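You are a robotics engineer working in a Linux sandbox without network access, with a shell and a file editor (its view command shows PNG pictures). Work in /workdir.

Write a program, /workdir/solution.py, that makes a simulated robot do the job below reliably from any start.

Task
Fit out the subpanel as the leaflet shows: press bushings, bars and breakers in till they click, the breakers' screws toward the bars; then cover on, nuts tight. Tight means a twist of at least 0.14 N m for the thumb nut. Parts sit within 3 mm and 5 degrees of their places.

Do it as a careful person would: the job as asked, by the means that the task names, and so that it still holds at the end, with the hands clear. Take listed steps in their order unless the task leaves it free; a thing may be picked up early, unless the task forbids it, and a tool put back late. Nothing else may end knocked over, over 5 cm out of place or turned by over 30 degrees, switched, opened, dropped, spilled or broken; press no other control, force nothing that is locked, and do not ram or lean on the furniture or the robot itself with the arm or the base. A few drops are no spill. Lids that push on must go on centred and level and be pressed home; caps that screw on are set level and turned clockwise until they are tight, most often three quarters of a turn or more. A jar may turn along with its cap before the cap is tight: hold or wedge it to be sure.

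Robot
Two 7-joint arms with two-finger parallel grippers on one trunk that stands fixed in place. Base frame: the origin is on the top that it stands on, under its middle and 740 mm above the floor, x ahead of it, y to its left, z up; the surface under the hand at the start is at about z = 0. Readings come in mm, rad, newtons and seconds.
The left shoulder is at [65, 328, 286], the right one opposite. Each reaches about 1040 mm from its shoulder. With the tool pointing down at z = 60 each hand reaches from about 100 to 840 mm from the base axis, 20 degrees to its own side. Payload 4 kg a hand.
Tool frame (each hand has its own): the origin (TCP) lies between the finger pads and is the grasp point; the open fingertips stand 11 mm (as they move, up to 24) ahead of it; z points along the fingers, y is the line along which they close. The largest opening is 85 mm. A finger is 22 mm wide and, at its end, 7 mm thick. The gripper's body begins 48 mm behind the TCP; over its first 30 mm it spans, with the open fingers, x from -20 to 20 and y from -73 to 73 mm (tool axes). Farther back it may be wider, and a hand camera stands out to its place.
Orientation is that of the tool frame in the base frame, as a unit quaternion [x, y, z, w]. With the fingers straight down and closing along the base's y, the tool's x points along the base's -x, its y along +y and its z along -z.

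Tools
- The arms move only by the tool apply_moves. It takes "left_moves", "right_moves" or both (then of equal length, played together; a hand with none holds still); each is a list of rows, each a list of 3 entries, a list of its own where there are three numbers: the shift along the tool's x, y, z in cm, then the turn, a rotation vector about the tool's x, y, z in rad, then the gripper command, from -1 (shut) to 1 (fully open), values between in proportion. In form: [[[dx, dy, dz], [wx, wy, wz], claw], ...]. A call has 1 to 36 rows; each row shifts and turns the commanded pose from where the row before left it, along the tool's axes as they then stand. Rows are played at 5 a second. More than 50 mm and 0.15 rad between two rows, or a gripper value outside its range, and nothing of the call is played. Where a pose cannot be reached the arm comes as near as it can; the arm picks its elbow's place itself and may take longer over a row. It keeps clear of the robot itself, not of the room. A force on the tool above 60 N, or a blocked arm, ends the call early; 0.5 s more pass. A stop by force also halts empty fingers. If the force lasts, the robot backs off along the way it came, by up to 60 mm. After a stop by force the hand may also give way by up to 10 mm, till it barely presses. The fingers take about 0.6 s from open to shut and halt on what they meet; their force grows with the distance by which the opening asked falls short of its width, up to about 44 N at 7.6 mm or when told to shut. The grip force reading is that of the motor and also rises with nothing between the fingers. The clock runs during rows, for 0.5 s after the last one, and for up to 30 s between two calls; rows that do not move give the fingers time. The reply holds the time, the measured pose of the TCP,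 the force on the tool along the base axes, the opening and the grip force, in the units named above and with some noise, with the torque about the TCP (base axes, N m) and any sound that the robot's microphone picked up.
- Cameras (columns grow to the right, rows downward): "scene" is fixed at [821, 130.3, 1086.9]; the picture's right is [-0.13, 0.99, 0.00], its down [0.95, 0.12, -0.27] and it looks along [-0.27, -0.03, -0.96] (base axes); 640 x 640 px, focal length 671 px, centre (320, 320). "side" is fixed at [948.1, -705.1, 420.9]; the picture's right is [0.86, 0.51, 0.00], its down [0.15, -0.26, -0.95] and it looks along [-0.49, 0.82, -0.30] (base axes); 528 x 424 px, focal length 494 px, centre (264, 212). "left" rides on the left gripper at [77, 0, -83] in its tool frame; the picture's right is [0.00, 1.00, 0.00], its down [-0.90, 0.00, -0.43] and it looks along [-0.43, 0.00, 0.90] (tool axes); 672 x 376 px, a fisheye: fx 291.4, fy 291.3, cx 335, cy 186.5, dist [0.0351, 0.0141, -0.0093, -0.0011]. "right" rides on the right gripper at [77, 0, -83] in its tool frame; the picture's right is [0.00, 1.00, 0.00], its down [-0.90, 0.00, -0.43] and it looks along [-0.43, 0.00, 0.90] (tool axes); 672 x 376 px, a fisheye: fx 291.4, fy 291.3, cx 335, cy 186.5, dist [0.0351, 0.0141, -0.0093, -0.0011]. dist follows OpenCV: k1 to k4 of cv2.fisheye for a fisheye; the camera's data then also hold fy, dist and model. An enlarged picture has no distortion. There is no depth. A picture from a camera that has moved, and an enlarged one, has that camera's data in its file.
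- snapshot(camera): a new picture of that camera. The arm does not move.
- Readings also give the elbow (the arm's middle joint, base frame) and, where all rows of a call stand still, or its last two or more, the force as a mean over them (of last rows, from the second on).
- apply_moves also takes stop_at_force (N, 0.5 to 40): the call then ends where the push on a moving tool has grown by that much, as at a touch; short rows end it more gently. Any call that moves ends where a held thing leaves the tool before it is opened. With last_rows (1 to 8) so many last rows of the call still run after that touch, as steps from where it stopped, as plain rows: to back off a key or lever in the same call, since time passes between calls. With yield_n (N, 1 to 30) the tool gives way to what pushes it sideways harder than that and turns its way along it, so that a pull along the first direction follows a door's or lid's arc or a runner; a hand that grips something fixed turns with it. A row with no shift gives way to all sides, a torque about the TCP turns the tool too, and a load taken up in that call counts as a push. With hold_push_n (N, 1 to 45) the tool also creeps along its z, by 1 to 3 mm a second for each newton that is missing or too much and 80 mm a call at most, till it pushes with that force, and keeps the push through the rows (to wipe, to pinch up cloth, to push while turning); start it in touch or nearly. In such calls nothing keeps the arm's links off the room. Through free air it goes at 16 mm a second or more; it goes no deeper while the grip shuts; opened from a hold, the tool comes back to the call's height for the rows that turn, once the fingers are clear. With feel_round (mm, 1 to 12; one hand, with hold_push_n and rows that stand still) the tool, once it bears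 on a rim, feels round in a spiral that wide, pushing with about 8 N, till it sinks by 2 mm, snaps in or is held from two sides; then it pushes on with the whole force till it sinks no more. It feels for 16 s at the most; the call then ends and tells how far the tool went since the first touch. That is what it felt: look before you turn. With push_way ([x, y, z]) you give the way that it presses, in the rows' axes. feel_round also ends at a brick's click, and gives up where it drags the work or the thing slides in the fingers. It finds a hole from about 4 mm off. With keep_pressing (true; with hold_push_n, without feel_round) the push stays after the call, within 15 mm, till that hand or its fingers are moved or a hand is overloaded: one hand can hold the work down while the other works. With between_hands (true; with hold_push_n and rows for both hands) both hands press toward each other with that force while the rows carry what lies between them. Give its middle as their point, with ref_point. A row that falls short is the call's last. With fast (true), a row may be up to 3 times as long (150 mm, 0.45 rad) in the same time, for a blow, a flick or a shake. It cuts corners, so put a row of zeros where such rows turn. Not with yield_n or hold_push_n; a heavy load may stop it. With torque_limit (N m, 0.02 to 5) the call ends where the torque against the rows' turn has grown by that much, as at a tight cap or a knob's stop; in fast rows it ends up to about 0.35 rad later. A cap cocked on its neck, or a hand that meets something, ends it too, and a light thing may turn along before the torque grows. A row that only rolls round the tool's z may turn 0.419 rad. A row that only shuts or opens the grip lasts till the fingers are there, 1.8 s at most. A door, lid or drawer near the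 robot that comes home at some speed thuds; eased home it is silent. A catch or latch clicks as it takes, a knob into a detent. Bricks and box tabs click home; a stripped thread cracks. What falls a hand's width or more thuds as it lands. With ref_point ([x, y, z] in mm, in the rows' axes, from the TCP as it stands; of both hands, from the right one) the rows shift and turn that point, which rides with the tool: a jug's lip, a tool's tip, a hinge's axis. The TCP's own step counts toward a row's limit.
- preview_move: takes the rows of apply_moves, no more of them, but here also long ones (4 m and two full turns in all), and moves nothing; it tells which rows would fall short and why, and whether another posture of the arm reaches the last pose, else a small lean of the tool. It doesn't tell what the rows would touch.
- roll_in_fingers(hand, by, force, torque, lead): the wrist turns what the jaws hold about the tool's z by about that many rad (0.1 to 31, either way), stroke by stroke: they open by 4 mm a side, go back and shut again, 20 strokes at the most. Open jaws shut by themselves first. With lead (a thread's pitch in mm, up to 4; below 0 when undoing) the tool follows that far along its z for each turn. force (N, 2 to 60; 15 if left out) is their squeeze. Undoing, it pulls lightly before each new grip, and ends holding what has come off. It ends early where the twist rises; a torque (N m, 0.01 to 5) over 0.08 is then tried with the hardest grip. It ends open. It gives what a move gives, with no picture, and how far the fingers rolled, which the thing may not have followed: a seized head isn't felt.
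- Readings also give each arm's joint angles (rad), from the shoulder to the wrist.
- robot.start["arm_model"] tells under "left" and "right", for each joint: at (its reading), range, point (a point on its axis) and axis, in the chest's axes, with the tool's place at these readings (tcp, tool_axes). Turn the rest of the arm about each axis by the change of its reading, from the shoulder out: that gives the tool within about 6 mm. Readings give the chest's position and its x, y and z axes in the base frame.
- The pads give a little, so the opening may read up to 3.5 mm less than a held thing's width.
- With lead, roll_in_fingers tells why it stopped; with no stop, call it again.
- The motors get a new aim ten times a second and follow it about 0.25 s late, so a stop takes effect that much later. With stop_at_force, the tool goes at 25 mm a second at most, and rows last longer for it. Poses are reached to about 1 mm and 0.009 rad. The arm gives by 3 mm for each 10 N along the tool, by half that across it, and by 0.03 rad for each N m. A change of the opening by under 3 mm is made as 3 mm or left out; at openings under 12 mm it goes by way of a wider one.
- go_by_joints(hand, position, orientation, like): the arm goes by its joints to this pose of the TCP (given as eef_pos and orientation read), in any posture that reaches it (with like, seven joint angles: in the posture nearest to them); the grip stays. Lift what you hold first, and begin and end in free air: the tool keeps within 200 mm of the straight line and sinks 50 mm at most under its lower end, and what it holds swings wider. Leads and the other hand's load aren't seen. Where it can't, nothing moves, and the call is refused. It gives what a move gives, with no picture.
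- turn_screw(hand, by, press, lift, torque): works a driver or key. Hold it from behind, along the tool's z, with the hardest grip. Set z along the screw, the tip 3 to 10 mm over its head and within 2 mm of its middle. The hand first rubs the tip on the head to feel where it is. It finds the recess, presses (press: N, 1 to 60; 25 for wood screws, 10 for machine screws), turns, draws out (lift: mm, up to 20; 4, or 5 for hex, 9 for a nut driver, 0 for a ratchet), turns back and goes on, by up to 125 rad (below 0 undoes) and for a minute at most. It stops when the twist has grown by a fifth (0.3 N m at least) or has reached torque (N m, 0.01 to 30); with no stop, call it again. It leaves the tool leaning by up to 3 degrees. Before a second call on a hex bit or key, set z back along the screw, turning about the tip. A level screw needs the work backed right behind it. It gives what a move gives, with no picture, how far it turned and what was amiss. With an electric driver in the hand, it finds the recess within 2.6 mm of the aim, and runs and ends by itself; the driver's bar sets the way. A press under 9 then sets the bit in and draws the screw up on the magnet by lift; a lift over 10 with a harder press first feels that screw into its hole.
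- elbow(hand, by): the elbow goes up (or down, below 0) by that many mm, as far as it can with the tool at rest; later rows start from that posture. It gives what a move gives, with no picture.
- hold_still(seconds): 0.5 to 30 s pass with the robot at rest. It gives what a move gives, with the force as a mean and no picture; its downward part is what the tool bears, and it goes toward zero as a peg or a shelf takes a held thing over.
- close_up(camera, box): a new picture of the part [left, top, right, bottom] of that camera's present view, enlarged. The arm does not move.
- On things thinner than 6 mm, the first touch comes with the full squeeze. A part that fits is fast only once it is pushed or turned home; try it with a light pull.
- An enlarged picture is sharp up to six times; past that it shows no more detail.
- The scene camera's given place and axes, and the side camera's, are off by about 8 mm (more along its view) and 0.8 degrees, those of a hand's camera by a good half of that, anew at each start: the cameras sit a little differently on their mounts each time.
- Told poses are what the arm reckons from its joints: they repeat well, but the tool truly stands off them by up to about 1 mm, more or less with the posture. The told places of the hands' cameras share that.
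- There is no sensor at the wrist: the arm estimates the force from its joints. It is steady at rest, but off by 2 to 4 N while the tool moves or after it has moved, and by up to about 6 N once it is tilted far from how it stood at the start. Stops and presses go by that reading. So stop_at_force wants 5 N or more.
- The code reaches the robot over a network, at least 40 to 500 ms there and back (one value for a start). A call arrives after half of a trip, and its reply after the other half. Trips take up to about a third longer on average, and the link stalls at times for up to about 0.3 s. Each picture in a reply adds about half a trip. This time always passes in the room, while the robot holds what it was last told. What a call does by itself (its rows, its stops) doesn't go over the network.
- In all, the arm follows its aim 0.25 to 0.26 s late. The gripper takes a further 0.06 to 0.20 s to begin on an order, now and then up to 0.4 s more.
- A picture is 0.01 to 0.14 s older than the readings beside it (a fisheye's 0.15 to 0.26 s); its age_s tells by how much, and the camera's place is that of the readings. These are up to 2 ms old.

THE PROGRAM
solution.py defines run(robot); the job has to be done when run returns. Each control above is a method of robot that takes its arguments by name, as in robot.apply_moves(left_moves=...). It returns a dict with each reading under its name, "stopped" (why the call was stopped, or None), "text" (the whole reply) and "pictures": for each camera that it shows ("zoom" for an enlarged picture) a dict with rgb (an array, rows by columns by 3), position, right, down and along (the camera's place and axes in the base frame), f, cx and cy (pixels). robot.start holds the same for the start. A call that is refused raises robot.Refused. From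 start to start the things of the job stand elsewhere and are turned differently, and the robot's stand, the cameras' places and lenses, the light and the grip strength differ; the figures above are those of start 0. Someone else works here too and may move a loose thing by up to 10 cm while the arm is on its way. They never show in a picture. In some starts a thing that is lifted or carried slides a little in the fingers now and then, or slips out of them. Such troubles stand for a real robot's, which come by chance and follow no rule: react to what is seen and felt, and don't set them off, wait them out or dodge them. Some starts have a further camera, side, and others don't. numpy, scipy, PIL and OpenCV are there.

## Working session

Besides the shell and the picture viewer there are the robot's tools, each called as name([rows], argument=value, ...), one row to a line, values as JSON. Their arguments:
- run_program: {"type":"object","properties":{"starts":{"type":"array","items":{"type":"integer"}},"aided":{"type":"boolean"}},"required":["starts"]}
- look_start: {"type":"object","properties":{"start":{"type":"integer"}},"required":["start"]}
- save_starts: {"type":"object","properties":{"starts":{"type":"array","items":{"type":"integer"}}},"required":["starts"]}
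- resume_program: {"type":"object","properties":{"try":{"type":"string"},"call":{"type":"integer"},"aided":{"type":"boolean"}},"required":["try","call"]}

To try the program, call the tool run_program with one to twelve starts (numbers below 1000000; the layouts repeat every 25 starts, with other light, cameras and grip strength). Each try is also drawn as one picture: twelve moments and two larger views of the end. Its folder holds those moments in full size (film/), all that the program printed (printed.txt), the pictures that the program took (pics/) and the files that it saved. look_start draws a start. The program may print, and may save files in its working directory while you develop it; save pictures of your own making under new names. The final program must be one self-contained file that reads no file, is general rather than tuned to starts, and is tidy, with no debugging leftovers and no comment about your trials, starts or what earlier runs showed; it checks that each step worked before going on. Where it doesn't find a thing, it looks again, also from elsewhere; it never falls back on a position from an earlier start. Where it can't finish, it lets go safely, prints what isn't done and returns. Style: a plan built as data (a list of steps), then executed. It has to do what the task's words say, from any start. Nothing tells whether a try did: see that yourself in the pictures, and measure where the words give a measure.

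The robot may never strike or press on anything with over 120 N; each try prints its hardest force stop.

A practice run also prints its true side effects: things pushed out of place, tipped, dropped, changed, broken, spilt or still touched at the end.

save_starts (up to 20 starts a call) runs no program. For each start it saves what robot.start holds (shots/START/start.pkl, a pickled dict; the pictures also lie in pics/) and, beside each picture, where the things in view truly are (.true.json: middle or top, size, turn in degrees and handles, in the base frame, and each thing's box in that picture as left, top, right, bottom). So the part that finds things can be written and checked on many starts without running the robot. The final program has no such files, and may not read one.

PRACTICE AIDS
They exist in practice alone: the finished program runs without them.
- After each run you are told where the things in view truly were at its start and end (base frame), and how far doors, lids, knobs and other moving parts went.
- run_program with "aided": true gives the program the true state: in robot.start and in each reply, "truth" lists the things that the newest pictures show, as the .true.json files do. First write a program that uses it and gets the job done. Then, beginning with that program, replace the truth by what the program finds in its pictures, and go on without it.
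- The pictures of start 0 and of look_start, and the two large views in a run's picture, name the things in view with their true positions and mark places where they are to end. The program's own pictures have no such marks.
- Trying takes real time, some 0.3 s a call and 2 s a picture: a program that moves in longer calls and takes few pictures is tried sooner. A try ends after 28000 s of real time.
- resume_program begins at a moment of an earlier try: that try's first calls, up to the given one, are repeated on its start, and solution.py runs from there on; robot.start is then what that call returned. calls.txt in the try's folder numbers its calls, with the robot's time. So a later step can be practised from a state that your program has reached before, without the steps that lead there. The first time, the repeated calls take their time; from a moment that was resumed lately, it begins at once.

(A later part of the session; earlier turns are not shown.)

run_program(starts=[0,1,4,5,6,7], aided=true)

```text
start 0: the program ran to its end; ended at 828 s after 500 calls; force stops 0; side effects: none; picture: runs/020_start0/film.png
truly, at the start (base frame, mm): subpanel cover middle [455.0, -202.0, 36.0], turned 180.0 degrees; cable bushing middle [627.0, -117.0, 22.0], turned 78.0 degrees; cable bushing middle [610.0, 10.0, 22.0], turned 90.0 degrees; cable bushing middle [621.0, -38.0, 22.0], turned 8.0 degrees; neutral terminal bar middle [610.0, 255.0, 25.0], turned 90.0 degrees; ground terminal bar middle [648.0, 372.0, 21.0], turned -142.0 degrees; double breaker middle [390.0, 355.0, 47.0], turned 90.0 degrees; grey single breaker middle [287.0, 309.0, 20.0], turned 180.0 degrees; black single breaker middle [515.0, 330.0, 47.0], turned 90.0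 degrees; black single breaker middle [390.0, 220.0, 47.0], turned 90.0 degrees; white single breaker middle [515.0, 220.0, 47.0], turned 90.0 degrees; grey single breaker middle [497.0, 467.0, 12.0], turned -31.0 degrees; black single breaker middle [515.0, 275.0, 47.0], turned 90.0 degrees; thumb nut middle [603.0, 79.0, 20.0], turned -168.0 degrees; thumb nut middle [610.0, 177.0, 20.0], turned 90.0 degrees; leaflet middle [181.0, -25.0, 133.0], turned 88.0 degrees
truly, at the end (base frame, mm): subpanel cover middle [435.0, 51.0, 80.0], turned -90.0 degrees; cable bushing middle [367.0, -25.0, 24.0], turned 158.0 degrees; cable bushing middle [367.0, 35.0, 24.0], turned 25.0 degrees; cable bushing middle [367.0, 95.0, 24.0], turned 69.0 degrees; neutral terminal bar middle [504.0, 20.0, 32.0], turned -90.0 degrees; ground terminal bar middle [504.0, 120.0, 32.0], turned 90.0 degrees; double breaker middle [435.0, -26.0, 59.0], turned 90.0 degrees; grey single breaker middle [435.0, 114.0, 59.0], turned 90.0 degrees; black single breaker middle [435.0, 37.0, 59.0], turned 90.0 degrees; black single breaker middle [435.0, 139.0, 59.0], turned 90.0 degrees; white single breaker middle [435.0, 88.0, 59.0], turned 90.0 degrees; grey single breaker middle [435.0, 12.0, 59.0], turned 90.0 degrees; black single breaker middle [435.0, 63.0, 59.0], turned 90.0 degrees; thumb nut middle [603.0, 79.0, 20.0], turned -168.0 degrees; thumb nut middle [610.0, 177.0, 20.0], turned 90.0 degrees; scrap tray middle [300.0, 495.0, 13.0], turned 90.0 degrees
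130 #57 bushing 1: the right hand shut to 0.0 mm, not on the bushing
828 #500 The subpanel is fitted out.

start 1: the program ran to its end; ended at 977 s after 555 calls; force stops 1, the hardest at 60 N; side effects: none; picture: runs/020_start1/film.png
truly, at the start (base frame, mm): subpanel cover middle [606.0, -175.0, 36.0], turned -135.0 degrees; cable bushing middle [656.0, 22.0, 22.0], turned -87.0 degrees; cable bushing middle [703.0, -33.0, 22.0], turned 50.0 degrees; cable bushing middle [472.0, 123.0, 22.0], turned -147.0 degrees; neutral terminal bar middle [392.0, 258.0, 25.0], turned 135.0 degrees; ground terminal bar middle [251.0, 375.0, 7.0], turned 24.0 degrees; double breaker middle [166.0, 173.0, 47.0], turned 135.0 degrees; grey single breaker middle [223.0, 117.0, 47.0], turned 135.0 degrees; black single breaker middle [272.0, 244.0, 47.0], turned 135.0 degrees; black single breaker middle [262.0, 78.0, 47.0], turned 135.0 degrees; white single breaker middle [350.0, 166.0, 47.0], turned 135.0 degrees; grey single breaker middle [207.0, 310.0, 23.0], turned 135.0 degrees; black single breaker middle [311.0, 205.0, 47.0], turned 135.0 degrees; thumb nut middle [518.0, 149.0, 20.0], turned 131.0 degrees; thumb nut middle [448.0, 203.0, 20.0], turned 135.0 degrees; subpanel box middle [414.0, -11.0, 49.0], turned 135.0 degrees
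truly, at the end (base frame, mm): subpanel cover middle [414.0, -10.0, 80.0], turned -45.0 degrees; cable bushing middle [376.0, -69.0, 24.0], turned -110.0 degrees; cable bushing middle [334.0, -27.0, 24.0], turned 173.0 degrees; cable bushing middle [419.0, -112.0, 24.0], turned -158.0 degrees; neutral terminal bar middle [484.0, 17.0, 32.0], turned 135.0 degrees; ground terminal bar middle [413.0, 88.0, 32.0], turned 135.0 degrees; double breaker middle [468.0, -64.0, 59.0], turned 135.0 degrees; grey single breaker middle [441.0, -37.0, 59.0], turned 135.0 degrees; black single breaker middle [351.0, 52.0, 59.0], turned 135.0 degrees; black single breaker middle [423.0, -20.0, 59.0], turned 135.0 degrees; white single breaker middle [387.0, 16.0, 59.0], turned 135.0 degrees; grey single breaker middle [369.0, 34.0, 59.0], turned 135.0 degrees; black single breaker middle [405.0, -2.0, 59.0], turned 135.0 degrees; thumb nut middle [519.0, 149.0, 20.0], turned 131.0 degrees; thumb nut middle [448.0, 203.0, 20.0], turned 135.0 degrees
649 #383 20 A breaker in slot 7: the right hand has no free way down
669 #392 20 A breaker in slot 7: the right hand has no free way down
691 #401 20 A breaker in slot 7: the right hand has no free way down
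712 #410 20 A breaker in slot 7: the right hand has no free way down
731 #417 20 A breaker in slot 7: the right hand has no free way down
751 #426 20 A breaker in slot 7: the right hand has no free way down
977 #555 The subpanel is fitted out.

start 4: the program ran to its end; ended at 954 s after 627 calls; force stops 0; side effects: none; picture: runs/020_start4/film.png
truly, at the start (base frame, mm): subpanel cover middle [455.0, -202.0, 36.0], turned 180.0 degrees; cable bushing middle [573.0, -39.0, 22.0], turned -95.0 degrees; cable bushing middle [597.0, 120.0, 22.0], turned -180.0 degrees; cable bushing middle [618.0, 32.0, 22.0], turned 64.0 degrees; neutral terminal bar middle [630.0, 336.0, 21.0], turned 169.0 degrees; ground terminal bar middle [665.0, 421.0, 7.0], turned 180.0 degrees; double breaker middle [390.0, 355.0, 47.0], turned 90.0 degrees; grey single breaker middle [419.0, 226.0, 26.0], turned 74.0 degrees; black single breaker middle [427.0, 439.0, 19.0], turned 75.0 degrees; black single breaker middle [292.0, 322.0, 21.0], turned 180.0 degrees; white single breaker middle [515.0, 220.0, 47.0], turned 90.0 degrees; grey single breaker middle [501.0, 432.0, 21.0], turned 90.0 degrees; black single breaker middle [512.0, 321.0, 26.0], turned -74.0 degrees; thumb nut middle [628.0, -30.0, 20.0], turned 2.0 degrees; thumb nut middle [610.0, 177.0, 20.0], turned 90.0 degrees; leaflet middle [177.0, 24.0, 133.0], turned 92.0 degrees
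truly, at the end (base frame, mm): subpanel cover middle [435.0, 49.0, 80.0], turned -90.0 degrees; cable bushing middle [367.0, 95.0, 24.0], turned -68.0 degrees; cable bushing middle [367.0, -25.0, 24.0], turned 119.0 degrees; cable bushing middle [367.0, 35.0, 24.0], turned 3.0 degrees; neutral terminal bar middle [504.0, 20.0, 32.0], turned 90.0 degrees; ground terminal bar middle [504.0, 120.0, 32.0], turned 90.0 degrees; double breaker middle [435.0, -26.0, 59.0], turned 90.0 degrees; grey single breaker middle [435.0, 113.0, 59.0], turned 90.0 degrees; black single breaker middle [435.0, 63.0, 59.0], turned 90.0 degrees; black single breaker middle [435.0, 139.0, 59.0], turned 90.0 degrees; white single breaker middle [435.0, 88.0, 59.0], turned 90.0 degrees; grey single breaker middle [435.0, 12.0, 59.0], turned 90.0 degrees; black single breaker middle [435.0, 37.0, 59.0], turned 90.0 degrees; thumb nut middle [628.0, -30.0, 20.0], turned 2.0 degrees; thumb nut middle [610.0, 177.0, 20.0], turned 90.0 degrees; scrap tray middle [300.0, 495.0, 13.0], turned 90.0 degrees
954 #627 The subpanel is fitted out.

start 5: the program ran to its end; ended at 1050 s after 684 calls; force stops 0; side effects: none; picture: runs/020_start5/film.png
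truly, at the start (base frame, mm): subpanel cover middle [250.0, -182.0, 36.0], turned 135.0 degrees; cable bushing middle [587.0, -3.0, 22.0], turned 5.0 degrees; cable bushing middle [537.0, -149.0, 22.0], turned -65.0 degrees; cable bushing middle [529.0, -73.0, 22.0], turned -90.0 degrees; neutral terminal bar middle [743.0, 108.0, 21.0], turned -134.0 degrees; ground terminal bar middle [841.0, 112.0, 11.0], turned -89.0 degrees; double breaker middle [584.0, 266.0, 39.0], turned -39.0 degrees; grey single breaker middle [508.0, 232.0, 26.0], turned -166.0 degrees; black single breaker middle [752.0, 241.0, 12.0], turned 59.0 degrees; black single breaker middle [502.0, 163.0, 47.0], turned 45.0 degrees; white single breaker middle [648.0, 68.0, 26.0], turned 36.0 degrees; grey single breaker middle [695.0, 211.0, 26.0], turned -116.0 degrees; black single breaker middle [566.0, 168.0, 26.0], turned -70.0 degrees; thumb nut middle [475.0, -127.0, 20.0], turned 53.0 degrees; thumb nut middle [646.0, -19.0, 20.0], turned 102.0 degrees; leaflet middle [292.0, 243.0, 133.0], turned 45.0 degrees
truly, at the end (base frame, mm): subpanel cover middle [413.0, 12.0, 80.0], turned 45.0 degrees; cable bushing middle [398.0, 92.0, 24.0], turned 23.0 degrees; cable bushing middle [313.0, 7.0, 24.0], turned -68.0 degrees; cable bushing middle [356.0, 50.0, 24.0], turned -67.0 degrees; neutral terminal bar middle [442.0, -58.0, 32.0], turned 45.0 degrees; ground terminal bar middle [513.0, 13.0, 32.0], turned 45.0 degrees; double breaker middle [361.0, -42.0, 59.0], turned 45.0 degrees; grey single breaker middle [459.0, 57.0, 59.0], turned 45.0 degrees; black single breaker middle [477.0, 75.0, 59.0], turned 45.0 degrees; black single breaker middle [405.0, 3.0, 59.0], turned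 46.0 degrees; white single breaker middle [441.0, 39.0, 59.0], turned 45.0 degrees; grey single breaker middle [387.0, -15.0, 59.0], turned 45.0 degrees; black single breaker middle [423.0, 21.0, 59.0], turned 45.0 degrees; thumb nut middle [475.0, -127.0, 20.0], turned 53.0 degrees; thumb nut middle [646.0, -19.0, 20.0], turned 102.0 degrees
218 #136 bushing 3: the right hand shut to 0.0 mm, not on the bushing
440 #286 60 A breaker in slot 1: the 60 A breaker is not where it was seen
470 #307 60 A breaker in slot 1: stopped in row 4 (left hand): the held thing left the tool; the commanded pose is now the measured one
845 #552 20 A breaker in slot 7: stopped in row 4 (left hand): the held thing left the tool; the commanded pose is now the measured one
1050 #684 The subpanel is fitted out.

start 6: the program ran to its end; ended at 308 s after 276 calls; force stops 0; side effects: none; picture: runs/020_start6/film.png
truly, at the start (base frame, mm): subpanel cover middle [455.0, -202.0, 36.0], turned 180.0 degrees; cable bushing middle [610.0, -50.0, 22.0], turned 90.0 degrees; cable bushing middle [610.0, 10.0, 22.0], turned 90.0 degrees; cable bushing middle [610.0, 70.0, 22.0], turned 90.0 degrees; neutral terminal bar middle [610.0, 255.0, 25.0], turned 90.0 degrees; ground terminal bar middle [674.0, 127.0, 14.0], turned 120.0 degrees; double breaker middle [390.0, 355.0, 47.0], turned 90.0 degrees; grey single breaker middle [390.0, 275.0, 47.0], turned 90.0 degrees; black single breaker middle [528.0, 400.0, 26.0], turned 98.0 degrees; black single breaker middle [305.0, 322.0, 24.0], turned 180.0 degrees; white single breaker middle [515.0, 220.0, 47.0], turned 90.0 degrees; grey single breaker middle [426.0, 443.0, 16.0], turned 115.0 degrees; black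 single breaker middle [515.0, 275.0, 47.0], turned 90.0 degrees; thumb nut middle [610.0, 125.0, 20.0], turned 90.0 degrees; thumb nut middle [610.0, 177.0, 20.0], turned 90.0 degrees; subpanel box middle [435.0, 50.0, 49.0], turned 90.0 degrees
truly, at the end (base frame, mm): subpanel cover middle [455.0, -202.0, 36.0], turned -180.0 degrees; cable bushing middle [391.0, -56.0, 35.0], turned -119.0 degrees; cable bushing middle [367.0, 35.0, 24.0], turned 22.0 degrees; cable bushing middle [367.0, -25.0, 24.0], turned 20.0 degrees; neutral terminal bar middle [610.0, 255.0, 25.0], turned 90.0 degrees; ground terminal bar middle [674.0, 127.0, 14.0], turned 120.0 degrees; double breaker middle [390.0, 355.0, 47.0], turned 90.0 degrees; grey single breaker middle [390.0, 275.0, 47.0], turned 90.0 degrees; black single breaker middle [528.0, 400.0, 26.0], turned 98.0 degrees; black single breaker middle [305.0, 322.0, 24.0], turned 180.0 degrees; white single breaker middle [515.0, 220.0, 47.0], turned 90.0 degrees; grey single breaker middle [426.0, 443.0, 16.0], turned 115.0 degrees; black single breaker middle [515.0, 275.0, 47.0], turned 90.0 degrees; thumb nut middle [610.0, 125.0, 20.0], turned 90.0 degrees; thumb nut middle [610.0, 177.0, 20.0], turned 90.0 degrees; scrap tray middle [300.0, 495.0, 13.0], turned 90.0 degrees
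123 #49 bushing 1: stopped in row 13 (right hand): the held thing left the tool; the commanded pose is now the measured one
225 #136 bushing 3: no bushing is seen
225 #156 bushing 3: no bushing is seen
225 #176 bushing 3: no bushing is seen
225 #196 bushing 3: no bushing is seen
225 #216 bushing 3: no bushing is seen
225 #236 bushing 3: no bushing is seen
225 #256 bushing 3: no bushing is seen
225 #276 bushing 3: no bushing is seen
225 #276 Not done: bushing 3, neutral bar, ground bar, 60 A breaker in slot 1, 20 A breaker in slot 3, 15 A breaker in slot 4, 15 A breaker

start 7: the program ran to its end; ended at 1013 s after 546 calls; force stops 0; side effects: none; picture: runs/020_start7/film.png
truly, at the start (base frame, mm): subpanel cover middle [455.0, -202.0, 36.0], turned -180.0 degrees; cable bushing middle [614.0, -35.0, 22.0], turned -91.0 degrees; cable bushing middle [626.0, -151.0, 22.0], turned 177.0 degrees; cable bushing middle [632.0, 99.0, 22.0], turned 41.0 degrees; neutral terminal bar middle [610.0, 255.0, 25.0], turned 90.0 degrees; ground terminal bar middle [664.0, 254.0, 17.0], turned 156.0 degrees; double breaker middle [390.0, 355.0, 47.0], turned 90.0 degrees; grey single breaker middle [325.0, 293.0, 26.0], turned 177.0 degrees; black single breaker middle [515.0, 330.0, 47.0], turned 90.0 degrees; black single breaker middle [390.0, 220.0, 47.0], turned 90.0 degrees; white single breaker middle [515.0, 220.0, 47.0], turned 90.0 degrees; grey single breaker middle [414.0, 454.0, 18.0], turned 86.0 degrees; black single breaker middle [515.0, 275.0, 47.0], turned 90.0 degrees; thumb nut middle [579.0, 133.0, 20.0], turned 180.0 degrees; thumb nut middle [610.0, 177.0, 20.0], turned 90.0 degrees; subpanel box middle [435.0, 50.0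, 49.0], turned 90.0 degrees
truly, at the end (base frame, mm): subpanel cover middle [436.0, 50.0, 80.0], turned -90.0 degrees; cable bushing middle [368.0, 95.0, 24.0], turned -23.0 degrees; cable bushing middle [368.0, -25.0, 24.0], turned -114.0 degrees; cable bushing middle [368.0, 35.0, 24.0], turned -21.0 degrees; neutral terminal bar middle [505.0, 20.0, 32.0], turned 90.0 degrees; ground terminal bar middle [505.0, 120.0, 32.0], turned 90.0 degrees; double breaker middle [436.0, -27.0, 59.0], turned 90.0 degrees; grey single breaker middle [436.0, 11.0, 59.0], turned 90.0 degrees; black single breaker middle [436.0, 37.0, 59.0], turned 90.0 degrees; black single breaker middle [436.0, 138.0, 59.0], turned 90.0 degrees; white single breaker middle [436.0, 88.0, 59.0], turned 90.0 degrees; grey single breaker middle [436.0, 113.0, 59.0], turned 90.0 degrees; black single breaker middle [436.0, 62.0, 59.0], turned 90.0 degrees; thumb nut middle [579.0, 133.0, 20.0], turned 180.0 degrees; thumb nut middle [610.0, 177.0, 20.0], turned 90.0 degrees; scrap tray middle [300.0, 495.0, 13.0], turned 90.0 degrees
truly, parts that move: flat sample box inner wall turns from 90 (shut) to 0 (open) degrees: 0 at the start, 0 to 0 on the way, 0 at the end
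519 #269 20 A breaker in slot 3: the right hand has no free way
533 #276 20 A breaker in slot 3: the right hand has no free way
811 #438 20 A breaker in slot 7: the left hand did not get to the 20 A breaker: None
1013 #546 The subpanel is fitted out.
```

```bash
cd /workdir; grep -v '^  #' runs/020_start0/log.txt | cut -c1-170
```

```text
align left 3 [  7.3   0.7  -5.7 -10.6  -2.    1.1] [433.9  50.3  13.9]
align right 3 [ 1.7 -0.8  2.9 -9.  -1.1  4.5] [435.   50.5  13.9]
=== bushing 1 at 81 s, #37, real 139
@37 survey cpu25 missing []
      new leafle [184. -27. 134.] up[0 8 5] yaw0 s0.57
      new cover [ 454. -202.   36.] up[ 0  0 10] yaw90 s0.84
      new 60 A b [391. 355.  47.] up[ 0  0 10] yaw-0 s0.82
      new 15 A b [516. 330.  47.] up[ 0  0 10] yaw-0 s0.83
      new 15 A b [390. 220.  47.] up[ 0  0 10] yaw-0 s0.81
      new 15 A b [515. 275.  47.] up[ 0  0 10] yaw-0 s0.75
      new 20 A b [497. 468.  12.] up[10  0  0] yaw57 s0.65
      new 20 A b [288. 310.  20.] up[10 -2 -2] yaw86 s0.60
      new 30 A b [515. 220.  47.] up[ 0  0 10] yaw-0 s0.59
      new neutra [610. 255.  24.] up[ 0  0 10] yaw180 s0.60
      new ground [649. 371.  21.] up[ 0 10 -1] yaw128 s0.89
      new bushin [ 626. -117.   22.] up[ 0  0 10] yaw0 s0.71
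      new bushin [609.  10.  22.] up[ 0  0 10] yaw2 s0.70
      new bushin [620. -38.  22.] up[ 0  0 10] yaw0 s0.70
      new nut [610. 177.  20.] up[ 0  0 10] yaw0 s0.70
      new nut [603.  79.  19.] up[ 0  0 10] yaw-0 s0.66
      new tray [303. 497.  13.] up[ 0  0 10] yaw90 s0.45
@46 next_pick cpu1 right w28 tilt0 cost5.6 bushin [ 626. -117.   22.] up[ 0  0 10] yaw0 s0.71
@47 inspect cpu0 bushin [ 627. -116.   22.] up[ 0  0 10] yaw-1 s0.84 moved [ 1.7 -0.9  0.1] [ 0.  -0.  -1.2]
PRINT bushing 1: the right hand shut to 0.0 mm, not on the bushing
=== bushing 1 at 140 s, #61, real 292
@61 survey cpu1 missing []
      new leafle [186. -24. 134.] up[0 9 5] yaw2 s0.67
      new bushin [620. -78.  22.] up[ 0  0 10] yaw0 s0.70
      gone leafle [184. -27. 134.] up[0 8 5] yaw0 s0.57
@70 next_pick cpu1 right w28 tilt0 cost5.6 bushin [620. -78.  22.] up[ 0  0 10] yaw0 s0.70
@73 inspect cpu0 bushin [621. -76.  22.] up[ 0  0 10] yaw-2 s0.82 moved [ 2.1 -1.5  0.1] [ 0.  -0.  -2.5]
@80 examine cpu0 s0.55 bushing [-2.8 -0.3  2.4] [0.  0.5 0. ]
@81 measure_panel cpu0 [0.5 0.1 0.3] [-0.1 -0.   0.2]
@85 lower cpu0 3.2
@88 let_go cpu0 off [-0.2 -1.6 
=== bushing 2 at 180 s, #92, real 393
@93 survey cpu1 missing []
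@99 next_pick cpu1 left w28 tilt0 cost3.5 bushin [609.  10.  22.] up[ 0  0 10] yaw2 s0.72
@102 inspect cpu0 bushin [609.  11.  22.] up[ 0  0 10] yaw3 s0.77 moved [ 1.  -0.1  0.1] [0. 0. 1.]
@111 examine cpu0 s0.54 bushing [-0.2 -0.1  2. ] [-0.   0.2 -0. ]
@112 measure_panel cpu0 [-0.9  0.2 -0.3] [-0.  -0.  -0.3]
@116 lower cpu0 3.5
@118 let_go cpu0 off [-0.1 -1.3 
=== bushing 3 at 223 s, #121, real 495
@122 survey cpu1 missing []
@128 next_pick cpu1 right w28 tilt0 cost3.6 bushin [620. -38.  22.] up[ 0  0 10] yaw0 s0.70
@131 inspect cpu0 bushin [621. -36.  22.] up[ 0  0 10] yaw-1 s0.84 moved [ 1.6 -0.8  0.1] [ 0. -0. -1.]
@139 examine cpu0 s0.51 bushing [-2.6  0.3  2.1] [-0.1  0.4  0. ]
@140 measure_panel cpu0 [ 0.5 -0.4  0.2] [-0.1 -0.1  0.2]
@144 lower cpu0 1.0
@145 let_go cpu0 off [-0.6 -1.2 
=== neutral bar at 262 s, #147, real 585
@148 survey cpu1 missing []
@154 next_pick cpu1 left w12 tilt0 cost3.4 neutra [610. 255.  24.] up[ 0  0 10] yaw180 s0.60
@156 inspect cpu0 neutra [609. 256.  24.] up[ 0  0 10] yaw180 s0.76 moved [-1.  -1.2 -0. ] [ 0.  -0.  -0.2]
@168 examine cpu1 s0.75 neutral bar [ 0.6 -1.2  1.2] [ 0.5 -0.1 -0.5]
@169 measure_panel cpu0 [ 1.2  0.7 -0.2] [-0.   0.1 -0.4]
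@171 examine cpu0 s0.77 neutral bar [-0.3  3.   0.5] [-0.1  1.3 -0.3]
@172 measure_panel cpu0 [-0.1  0.8 -0.1] [-0.2 -0.2 -0.3]
@176 lower cpu0 2.7
@178 let_go cpu0 off [-1.3 -0.3 
=== ground bar at 313 s, #181, real 710
@184 survey cpu1 missing []
@190 next_pick cpu4 left w56 tilt4 cost8.2 ground [649. 371.  21.] up[ 0 10 -1] yaw128 s0.89
@191 inspect cpu0 ground [647. 373.  21.] up[ 0 10 -1] yaw127 s0.88 moved [0.5 0.2 2.6] [ 0.  -0.2  0. ]
@207 examine cpu1 s0.85 ground bar [-0.3  0.2 -2.8] [-0.7 -0.3  0.3]
@219 examine cpu1 s0.83 ground bar [ 0.7 -0.3  0.7] [-0.  -0.4 -0.1]
@220 measure_panel cpu0 [-0.2 -1.1  0.4] [-0.2 -0.1  0.3]
@224 lower cpu0 2.5
@227 let_go cpu0 off [ 0.8 -0.3 
=== 60 A breaker in slot 1 at 399 s, #232, real 925
@235 survey cpu0 missing []
@241 next_pick cpu1 left w44 tilt0 cost3.2 60 A b [391. 355.  47.] up[ 0  0 10] yaw-0 s0.82
@242 inspect cpu1 60 A b [389. 356.  46.] up[ 0  0 10] yaw-0 s0.74 moved [ 0.3  1.7 -0.3] [-0.   0.4 -0. ]
@251 examine cpu1 s0.74 60 A breaker [-0.6  1.5 -1.6] [ 0.1 -0.1 -0.1]
@252 measure_panel cpu0 [ 0.6  0.4 -0.7] [-0.   0.  -0.3]
@256 lower cpu0 0.2
@260 let_go cpu0 off [-0.7 -0.3 
=== 20 A breaker in slot 3 at 449 s, #264, real 1054
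@267 survey cpu0 missing []
@272 next_pick cpu3 left w72 tilt0 cost8.4 20 A b [497. 468.  12.] up[10  0  0] yaw57 s0.64
@273 inspect cpu1 20 A b [495. 468.  12.] up[10  0  0] yaw97 s0.63 moved [-0.2 -0.1  2.1] [ 0.3  0.  -0. ]
@289 examine cpu1 s0.80 20 A breaker [ 2.4 -0.2 -2.8] [ 0.3 -0.9  0. ]
@298 examine cpu0 s0.74 20 A breaker [0.  0.2 0.5] [ 0.3 -0.   0.1]
@299 measure_panel cpu0 [ 1.4 -0.3  0.1] [-0.1 -0.1  0.3]
@303 lower cpu0 -0.1
@305 let_go cpu0 off [ 0.9 -0.3 
=== 15 A breaker in slot 4 at 528 s, #308, real 1228
@311 survey cpu0 missing []
@315 next_pick cpu1 left w44 tilt0 cost2.9 15 A b [516. 330.  47.] up[ 0  0 10] yaw-0 s0.83
@317 inspect cpu0 15 A b [514. 331.  46.] up[ 0  0 10] yaw-0 s0.74 moved [ 0.9  1.8 -0.3] [-0.   0.5 -0.1]
@327 examine cpu0 s0.67 15 A breaker [-1.4  1.7 -1.7] [ 0.5  0.7 -0.2]
@328 measure_panel cpu0 [ 0.5  0.6 -0.6] [-0.   0.1 -0.3]
@332 lower cpu0 -0.7
@334 let_go cpu0 off [-1.2 -0.3 
=== 15 A breaker in slot 5 at 571 s, #337, real 1297
@339 survey cpu0 missing []
@343 next_pick cpu0 left w44 tilt0 cost3.0 15 A b [515. 275.  47.] up[ 0  0 10] yaw-0 s0.77
@344 inspect cpu0 15 A b [514. 276.  46.] up[ 0  0 10] yaw-0 s0.76 moved [ 0.3  1.3 -0.3] [-0.1  0.4  0.1]
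@353 examine cpu0 s0.70 15 A breaker [-1.2  1.3 -1.6] [ 0.1  1.1 -0. ]
@354 measure_panel cpu0 [ 0.4  0.7 -0.5] [-0.   0.1 -0.3]
@358 lower cpu0 1.2
@360 let_go cpu0 off [-1.   0.  
=== 30 A breaker in slot 6 at 610 s, #363, real 1361
@366 survey cpu0 missing []
@370 next_pick cpu1 left w44 tilt0 cost3.0 30 A b [515. 220.  47.] up[ 0  0 10] yaw-0 s0.59
@371 inspect cpu1 30 A b [514. 221.  46.] up[ 0  0 10] yaw-0 s0.74 moved [ 0.5  1.2 -0.3] [-0.1  0.3  0.3]
@380 examine cpu0 s0.72 30 A breaker [-1.   1.2 -1.3] [ 0.1  0.9 -0.4]
@381 measure_panel cpu0 [ 0.5  0.7 -0.6] [-0.   0.1 -0.3]
@385 lower cpu0 0.3
@388 let_go cpu0 off [-0.8  0.1 
=== 20 A breaker in slot 7 at 652 s, #391, real 1424
@394 survey cpu0 missing []
@398 next_pick cpu1 left w72 tilt21 cost9.9 20 A b [288. 310.  20.] up[10 -2 -2] yaw86 s0.67
@399 inspect cpu0 20 A b [286. 309.  20.] up[10 -2 -2] yaw89 s0.61 moved [1.1 0.5 2.8] [-0. -1.  0.]
@413 examine cpu1 s0.77 20 A breaker [ 1.8 -0.4 -2.6] [-0.1 -0.1 -0.7]
@423 examine cpu1 s0.78 20 A breaker [-1.1  0.2 -0.2] [0.1 0.2 0.3]
@424 measure_panel cpu0 [ 1.1 -0.9 -0. ] [-0.   0.   0.3]
@428 lower cpu0 -1.0
@432 let_go cpu0 off [ 0.6 -0.1 
=== 15 A breaker in slot 8 at 726 s, #437, real 1532
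@441 survey cpu0 missing []
@445 next_pick cpu0 left w44 tilt0 cost3.3 15 A b [390. 220.  47.] up[ 0  0 10] yaw-0 s0.82
@446 inspect cpu1 15 A b [389. 221.  46.] up[ 0  0 10] yaw-0 s0.75 moved [ 0.3  1.2 -0.2] [-0.   0.3  0.1]
@454 examine cpu1 s0.62 15 A breaker [-1.4  1.7 -1. ] [ 0.6  0.8 -0.3]
@455 measure_panel cpu1 [ 0.3  1.2 -0.4] [ 0.   0.  -0.3]
@459 lower cpu0 1.8
@461 let_go cpu0 off [-0.4 -0.1 
=== cover at 769 s, #464, real 1593
@466 survey cpu0 missing []
@469 next_pick cpu0 right w12 tilt0 cost2.9 cover [ 454. -202.   36.] up[ 0  0 10] yaw90 s0.84
@470 measure_panel cpu0 [ 2.   0.3 -0.1] [ 0.1 -0.1  0.4]
@472 inspect cpu0 cover [ 455. -202.   36.] up[ 0  0 10] yaw90 s0.82 moved [-0.8 -0.  -0.5] [-0.3 -0.2  0.1]
@482 examine cpu0 s0.88 cover [-0.1 -0.8 -1.1] [-0.3  0.3  0.2]
@486 lower cpu0 11.2
@489 lower cpu0 11.1
@492 lower cpu0 -1.7
@494 let_go cpu0 off [-2.1 -0.1 
@496 in_place cpu0 True [-1.4 -0.3  0.2] [-0.6 -0.1 -0. ]
PRINT The subpanel is fitted out.
```

View /workdir/runs/020_start6/film.png

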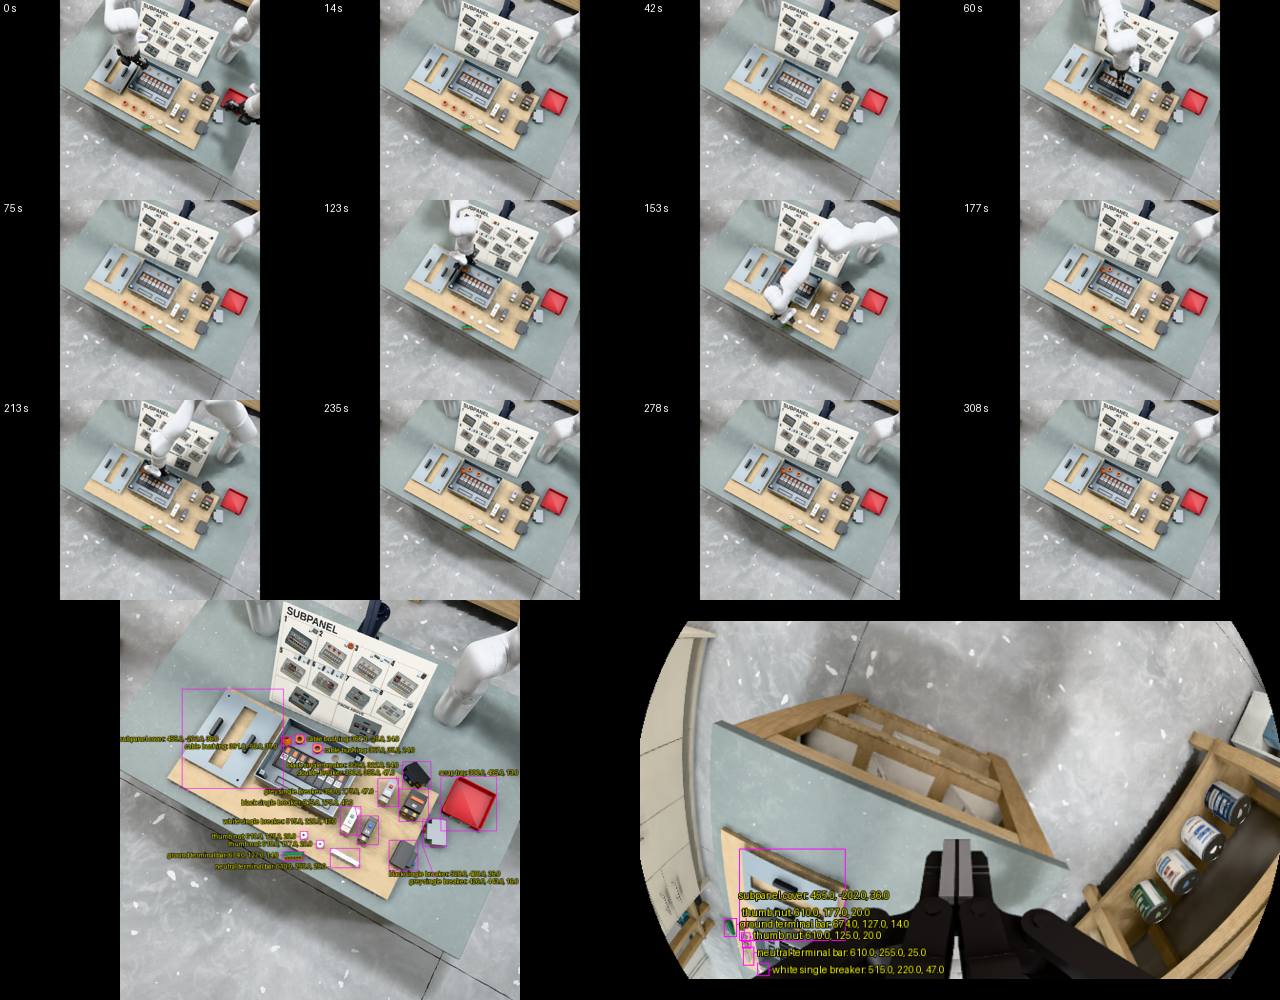

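```bash
cd /workdir; grep -n -B14 -A8 'PRINT bushing 1' runs/020_start6/log.txt | cut -c1-200 | grep -v new; echo ------; grep -B7 -A6 'held thing left.*PRINT\|PRINT.*held thing' runs/020_start5/log.txt | cut -c1-200
```

```text
38-@39 next_pick cpu2 right w28 tilt0 cost5.6 bushin [610. -51.  22.] up[ 0  0 10] yaw-4 s0.66
39-  #40 107 r apply n14  [ 596.7 -417.1  221.1] F [-0.3 -2.1 -0.7] w 44.4 
40-  #41 109 r elbow n0 {'by': 300} [ 596.8 -417.1  221.3] F [-0.4 -1.3  1.2] w 44.4 
41-  #42 111 r apply n9  [610.  -51.8 137.7] F [-1.4 -1.1  2.9] w 44.4 
42-@42 inspect cpu0 bushin [612. -50.  22.] up[ 0  0 10] yaw-6 s0.81 moved [ 0.9 -1.4  0.1] [ 0.  -0.  -1.6]
43-  #44 114 r apply n1  [612.  -50.1 140.1] F [-1.3 -1.2  2.1] w 44.4 
44-  #45 116 r apply n2  [612.  -50.2  79.9] F [-0.5 -0.8  2.1] w 44.4 
45-  #46 117 r apply n6 {'stop_at_force': 10} [612.2 -50.5  49.5] F [-0.5 -1.3  0.3] w 44.4 
46-  #47 119 r apply n1  [612.3 -50.4  49.9] F [-0.7 -1.4  0.4] w 25.9 
47-  #48 120 r apply n4  [611.3 -50.6 135.7] F [-2.   0.   1.6] w 25.9 
48-  #49 123 r apply n13  [374.5 -29.2 141.8] F [-1.2 -1.   2.1] w 0.0 heard: thud | stopped in row 13 (right hand): the held thing left the tool; the commanded pose is now the measured one
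49-@48 bring_home TROUBLE stopped in row 13 (right hand): the held thing left the tool; the commanded pose is now the measured one
50:PRINT bushing 1: stopped in row 13 (right hand): the held thing left the tool; the commanded pose is now the measured one
51-  #50 125 r apply n4  [373.9 -29.6 202.2] F [-1.2 -1.9 -0.4] w 0.0 
52-  #51 130 r apply n19  [ 243.7 -719.5  350.9] F [-0.8 -1.3  1. ] w 0.0 
53-  #52 132 r apply n1  [ 242.9 -720.2  350.8] F [-0.8 -0.8  1.5] w 0.0 
54-=== bushing 1 at 132 s, #52, real 268
55-@52 survey cpu3 missing ['bushing']
56-@61 next_pick cpu1 left w28 tilt0 cost5.7 bushin [611.  69.  22.] up[ 0  0 10] yaw-4 s0.64
57-  #62 144 l apply n23  [608.4  67.9 139.1] F [-0.4  0.   1.6] w 43.9 
58-  #63 145 l apply n1  [608.4  68.1 139.2] F [-0.5  0.   1.6] w 43.9 
------
  #301 463 l apply n1  [592.7 261.  148.5] F [0.7 0.3 1.8] w 84.9 
  #302 464 l apply n2  [592.6 261.6  88.5] F [1.  0.5 1.9] w 84.9 
  #303 464 l apply n1  [592.8 261.4  88.7] F [1.1 0.5 2. ] w 84.9 
  #304 465 l apply n1  [592.3 258.5  90. ] F [0.9 0.8 2.3] w 84.9 
  #305 467 l apply n6 {'stop_at_force': 10} [592.2 258.3  59.2] F [0.9 0.  1.4] w 84.9 
  #306 469 l apply n1  [592.6 258.4  59.6] F [ 1.4 -0.1  1.5] w 72.0 
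  #307 470 l apply n4  [592.  258.4 141.2] F [ 0.8 -0.7  1.6] w 0.0 stopped in row 4 (left hand): the held thing left the tool; the commanded pose is now the measured one
PRINT 60 A breaker in slot 1: stopped in row 4 (left hand): the held thing left the tool; the commanded pose is now the measured one
  #308 472 l apply n4  [591.5 258.3 201.8] F [-0.7  0.1  0.9] w 0.0 
  #309 476 l apply n16  [242.5 720.  349.4] F [-1.1 -0.3  1.4] w 0.0 
=== 60 A breaker in slot 1 at 476 s, #309, real 1155
@309 survey cpu6 missing []
      new 60 A b [589. 263.  39.] up[10  0  0] yaw-166 s0.53
@318 next_pick cpu0 left w72 tilt0 cost7.4 60 A b [589. 263.  39.] up[10  0  0] yaw-166 s0.53
--
  #546 837 l apply n1  [492.1 226.4 123.6] F [ 0.6 -0.2  3.3] w 84.0 
  #547 838 l apply n2  [496.  227.8  63.6] F [0.8 0.9 2.8] w 84.0 
  #548 839 l apply n1  [495.9 227.8  63.6] F [0.6 0.7 2.4] w 84.0 
  #549 840 l apply n1  [495.6 227.7  64.5] F [0.4 1.3 2.1] w 84.0 
  #550 842 l apply n7 {'stop_at_force': 10} [496.9 227.7  34.4] F [0.7 2.1 3.2] w 84.0 
  #551 844 l apply n1  [497.3 227.8  34.8] F [0.8 1.9 3.1] w 72.0 
  #552 845 l apply n4  [497.5 227.9 122.7] F [0.9 0.9 2.5] w 4.8 stopped in row 4 (left hand): the held thing left the tool; the commanded pose is now the measured one
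PRINT 20 A breaker in slot 7: stopped in row 4 (left hand): the held thing left the tool; the commanded pose is now the measured one
  #553 846 l apply n3  [497.3 228.3 183.3] F [-0.2  1.4  1. ] w 0.0 
  #554 850 l apply n16  [242.  720.7 350.3] F [-0.3  1.6  1.6] w 0.0 
=== 20 A breaker in slot 7 at 850 s, #554, real 1831
@554 survey cpu10 missing []
      new 20 A b [505. 230.  26.] up[10  0  0] yaw68 s0.49
@563 next_pick cpu1 left w72 tilt0 cost7.9 20 A b [505. 230.  26.] up[10  0  0] yaw68 s0.49
```

```bash
cd /workdir; grep -B12 -A3 'PRINT.*no free way' runs/020_start1/log.txt | head -40| cut -c1-200; echo -----;  grep -B12 -A10 'PRINT' runs/020_start7/log.txt | cut -c1-200 | head -80; grep -B6 -A6 'force on the tool.*60\|above 60\|exceed' runs/020_start1/log.txt | cut -c1-200 | head -40
```

```text
  #372 625 r apply n1  [384.5  18.4  93. ] F [-3.2  0.1  8.7] w 44.1 
  #373 626 r apply n1  [384.5  18.4  93. ] F [-2.8  0.5  6.8] w 44.1 
  #374 627 r apply n1  [384.5  18.3  92.9] F [-1.2  0.6  1. ] w 53.9 
@371 let_go cpu0 off [ 0.9 -0.4 
  #375 628 r apply n3  [384.7  18.2 160.4] F [ 0.  -0.9  1.1] w 53.9 
=== 20 A breaker in slot 7 at 628 s, #375, real 1412
  #376 634 r apply n22  [ 239.6 -718.9  350.8] F [-1.1  0.   1.3] w 53.9 
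  #377 636 r apply n1  [ 239.6 -718.9  350.8] F [-1.1  0.   1.3] w 53.9 
@377 survey cpu0 missing []
@381 next_pick cpu1 right w72 tilt33 cost11.5 20 A b [208. 310.  23.] up[ 9  2 -2] yaw-0 s0.46
  #382 640 r apply n1  [ 237.1 -716.7  381.1] F [-1.   0.7  0.5] w 53.9 
  #383 649 r go_by n0  [193.  249.5 380.3] F [ 1.4 -3.2 -0.2] w 53.9 
PRINT 20 A breaker in slot 7: the right hand has no free way down
  #384 657 r apply n33  [ 247.2 -720.3  348.5] F [-1.2  0.4  0.6] w 53.9 
  #385 659 r apply n1  [ 246.1 -720.3  348.6] F [ 0.3  0.3 -1.3] w 53.9 
  #386 660 r apply n1  [ 242.  -719.9  349.9] F [-0.3  0.1  0.6] w 53.9 
=== 20 A breaker in slot 7 at 660 s, #386, real 1442
@386 survey cpu0 missing []
@390 next_pick cpu1 right w72 tilt33 cost14.6 20 A b [208. 310.  23.] up[ 9  2 -2] yaw-0 s0.46
  #391 663 r apply n1  [ 242.3 -719.6  380.6] F [ 0.3 -1.  -0.3] w 53.9 
  #392 669 r go_by n0  [192.  249.7 379.7] F [ 1.  -1.   2.4] w 53.9 
PRINT 20 A breaker in slot 7: the right hand has no free way down
  #393 676 r apply n33  [ 243.  -719.9  347.7] F [ 0.5 -0.5  0. ] w 53.9 
  #394 677 r apply n1  [ 244.2 -720.1  347.4] F [-0.4  0.5  0.9] w 53.9 
  #395 678 r apply n1  [ 241.2 -719.8  350.4] F [0.8 0.4 1.7] w 53.9 
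=== 20 A breaker in slot 7 at 678 s, #395, real 1462
@395 survey cpu0 missing []
@399 next_pick cpu1 right w72 tilt33 cost17.6 20 A b [208. 310.  23.] up[ 9  2 -2] yaw-0 s0.46
  #400 682 r apply n1  [ 240.8 -719.8  380.2] F [-0.4 -0.2 -0.1] w 53.9 
  #401 691 r go_by n0  [192.  249.1 379.9] F [ 1.2 -0.7  0.7] w 53.9 
PRINT 20 A breaker in slot 7: the right hand has no free way down
  #402 699 r apply n33  [ 246.  -719.2  352.6] F [-0.5 -1.3 -1.2] w 53.9 
  #403 701 r apply n1  [ 244.9 -719.1  352.5] F [-0.6 -1.8 -0.8] w 53.9 
  #404 702 r apply n1  [ 241.6 -719.8  350.7] F [-2.1 -2.2  0.3] w 53.9 
=== 20 A breaker in slot 7 at 702 s, #404, real 1487
@404 survey cpu0 missing []
@408 next_pick cpu1 right w72 tilt33 cost20.6 20 A b [208. 310.  23.] up[ 9  2 -2] yaw-0 s0.45
  #409 706 r apply n1  [ 241.3 -719.3  380.9] F [-0.6 -1.1  0.1] w 53.9 
  #410 712 r go_by n0  [192.8 249.5 380.2] F [ 2.2 -0.8 -0.6] w 53.9 
PRINT 20 A breaker in slot 7: the right hand has no free way down
-----
@254 survey cpu6 missing []
      new 20 A b [413. 455.  18.] up[10  1 -1] yaw-0 s0.61
      new 20 A b [326. 294.  26.] up[10  0  0] yaw39 s0.60
      gone 20 A b [415. 459.  12.] up[10  0  0] yaw5 s0.73
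      gone 20 A b [326. 296.  26.] up[10  0  0] yaw12 s0.69
@263 next_pick cpu3 right w72 tilt15 cost8.7 20 A b [326. 294.  26.] up[10  0  0] yaw39 s0.60
  #264 512 r apply n24  [599.2 -90.4 197.2] F [-0.1 -1.1 -0.7] w 85.2 
  #265 514 r elbow n0 {'by': 300} [599.1 -91.  197.8] F [ 0.7 -0.3 -1.3] w 85.2 
  #266 517 r apply n12  [307.2 294.1 119.2] F [ 0.  -0.9 -0.3] w 85.2 
  #267 518 r apply n1  [307.9 293.9 119.6] F [ 0.2 -0.1 -0.3] w 85.2 
  #268 519 r apply n1  [311.3 294.5 121.1] F [-0.8 -1.6 -1.5] w 85.2 
@268 inspect cpu1 20 A b [325. 294.  26.] up[10  0  0] yaw-89 s0.80 moved [-0.1  0.3  0.6] [ 0.1  0.  -0. ]
PRINT 20 A breaker in slot 3: the right hand has no free way
  #270 523 r apply n3  [310.4 294.9 180.9] F [ 0.9 -1.4  0.1] w 85.2 
  #271 532 r apply n36  [ 244.3 -719.1  350.1] F [-0.3  0.1 -2. ] w 85.2 
  #272 533 r apply n1  [ 243.2 -719.1  350.1] F [-0.5 -0.1 -2. ] w 85.2 
=== 20 A breaker in slot 3 at 533 s, #272, real 1221
@272 survey cpu0 missing []
@276 next_pick cpu1 right w72 tilt15 cost8.7 20 A b [325. 294.  26.] up[10  0  0] yaw-89 s0.64
PRINT 20 A breaker in slot 3: the right hand has no free way
=== 20 A breaker in slot 3 at 533 s, #276, real 1228
@276 survey cpu0 missing []
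@280 next_pick cpu2 right w72 tilt0 cost9.3 20 A b [325. 294.  26.] up[10  0  0] yaw-89 s0.64
  #281 550 r apply n36  [335.2 294.6 126. ] F [ 0.2  0.  -0.3] w 85.2 
@281 inspect cpu1 20 A b [328. 293.  26.] up[10  0  0] yaw-95 s0.70 moved [-0.3 -1.  -2.7] [-0.4  0.1 -0. ]
  #283 553 r apply n1  [337.4 293.4 126.4] F [-1.4 -0.8  0.5] w 85.2 
  #284 554 r apply n2  [338.  293.5  65.7] F [ 1.6 -1.9  0.5] w 85.2 
  #285 555 r apply n1  [337.7 294.   66.6] F [ 2.2 -2.   0.4] w 85.2 
  #286 556 r apply n1  [338.7 292.7  66.4] F [ 1.7 -2.2 -0.8] w 85.2 
  #287 558 r apply n6 {'stop_at_force': 10} [338.6 292.3  36.4] F [-1.8 -2.8 -0.1] w 85.2 
--
  #425 791 l apply n1  [241.7 720.  350.2] F [-0.1  0.   1.1] w 54.0 
@425 survey cpu0 missing []
@429 next_pick cpu2 left w44 tilt10 cost21.9 20 A b [413. 455.  18.] up[10  1 -1] yaw-0 s0.68
  #430 799 l apply n10  [429.3 442.6 128.1] F [0.6 1.6 0.5] w 60.0 
@430 inspect cpu1 20 A b [414. 459.  18.] up[10  2  0] yaw39 s0.60 moved [-2.6 -1.7  3.3] [ 0.   6.1 -2.7]
  #432 803 l apply n1  [418.8 442.3 128.7] F [1.2 0.9 0.1] w 60.0 
  #433 804 l apply n2  [424.8 434.1  69.4] F [2.1 0.6 2. ] w 60.0 
  #434 805 l apply n1  [424.8 434.5  69.9] F [2.  0.6 1.8] w 60.0 
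  #435 806 l apply n1  [425.8 433.1  69.8] F [1.3 1.  1.2] w 60.0 
  #436 807 l apply n1  [425.5 433.2  71.2] F [1.5 0.2 0.9] w 60.0 
  #437 810 l apply n7 {'stop_at_force': 10} [429.8 431.   43.9] F [0.4 1.7 7. ] w 60.8 
  #438 811 l apply n2  [424.8 433.2  71.1] F [ 0.2  0.1 -0.7] w 60.0 
PRINT 20 A breaker in slot 7: the left hand did not get to the 20 A breaker: None
  #439 812 l apply n4  [424.4 433.6 132.3] F [ 2.2  1.1 -0.5] w 60.0 
  #440 815 l apply n10  [240.8 719.2 351. ] F [ 2.3 -0.5  0.4] w 60.0 
=== 20 A breaker in slot 7 at 815 s, #440, real 1694
@440 survey cpu11 missing ['tray']
      new 20 A b [409. 456.  18.] up[10  1 -1] yaw-1 s0.61
      gone tray [301. 497.  13.] up[ 0  0 10] yaw-2 s0.41
@449 next_pick cpu1 left w72 tilt10 cost7.5 20 A b [409. 456.  18.] up[10  1 -1] yaw-1 s0.61
  #450 834 l apply n10  [401.6 465.5 116.6] F [ 1.1  2.4 -0.8] w 85.2 
@450 inspect cpu1 20 A b [411. 457.  17.] up[10  1 -1] yaw-5 s0.70 moved [-1.4 -0.2  2.4] [-0.2  1.   1.8]
  #452 837 l apply n1  [404.6 464.1 116.2] F [ 1.3  0.8 -0.3] w 85.2 
--
  #537 994 r apply n1  [492.   54.7 112.7] F [-0.2 -0.4 -5.4] w 12.8 
  #538 995 r apply n1  [491.9  50.6 112.5] F [ 0.4 -0.5 -5.3] w 12.8 
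  #539 997 r apply n9 {'stop_at_force': 7} [492.1  50.3  98.3] F [ 0.5 -2.3 -5.8] w 12.8 stopped in row 8 (right hand): the force on the tool changed by as much as was asked; the commanded pose now li
@538 lower cpu0 0.7
  #540 999 r apply n4 {'hold_push_n': 10} [492.7  50.4  97. ] F [-1.8 -7.6  7.7] w 12.8 
  #541 1001 r apply n1  [492.9  50.5  97.2] F [ 1.  -0.8 -0.1] w 22.4 
@540 let_go cpu0 off [-2.3 -0.  
  #542 1002 r apply n5  [490.9  50.9 200.7] F [-0.4 -2.1 -0.3] w 22.4 
@542 in_place cpu0 True [-1.  -0.1 -0.9] [ 0.  -0.2  0.1]
  #544 1010 r apply n25  [ 239.3 -719.4  342.3] F [ 1.6 -1.1  0.8] w 22.4 
  #545 1012 r apply n1  [ 238.1 -719.2  341.8] F [1.8 0.2 0.4] w 22.4 
  #546 1013 r apply n1  [ 242.3 -719.7  350.6] F [ 0.8 -1.7 -0.1] w 22.4 
PRINT The subpanel is fitted out.
  #86 176 l apply n12 {'stop_at_force': 10} [374.9 -69.4  57.2] F [0.4 2.  0.4] w 27.5 
  #87 177 l apply n1  [375.7 -70.   57.7] F [ 2.7 -0.6 -0.6] w 27.5 
  #88 179 l apply n8 {'stop_at_force': 7} [376.1 -68.6  47.8] F [2.6 1.  2.8] w 27.5 stopped in row 7 (left hand): the force on the tool changed by as much as was asked; the commanded pose now lies on
@87 lower cpu0 2.7
  #89 181 l apply n4 {'hold_push_n': 15} [376.5 -69.1  47.6] F [ 0.1  4.2 15.8] w 27.5 
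  #90 182 l apply n4 {'hold_push_n': 25} [376.8 -69.3  47.5] F [-2.2  7.  25.2] w 27.5 
  #91 184 l apply n4 {'hold_push_n': 32} [376.2 -69.8  46. ] F [ 0.8 -0.2  0.7] w 26.4 stopped in row 4 (left hand): the force on the tool passed its limit at 60 N (the readings are from after the sto
  #92 185 l apply n1  [376.6 -69.9  45.1] F [-0.8  0.8  1.1] w 33.9 
@91 let_go cpu0 off [-1.  -0.1 
  #93 186 l apply n3  [377.1 -70.  115.5] F [ 1.1 -0.4 -1.5] w 33.9 
@93 in_place cpu0 True [-0.7 -0.6  2.1] [0.2 0.  0.2]
  #95 188 l apply n1  [377.2 -70.  114.6] F [ 0.7 -0.1 -2.1] w 0.0 
  #96 189 l apply n2  [376.5 -67.9  69.7] F [0.4 0.3 0.1] w 0.0 
```

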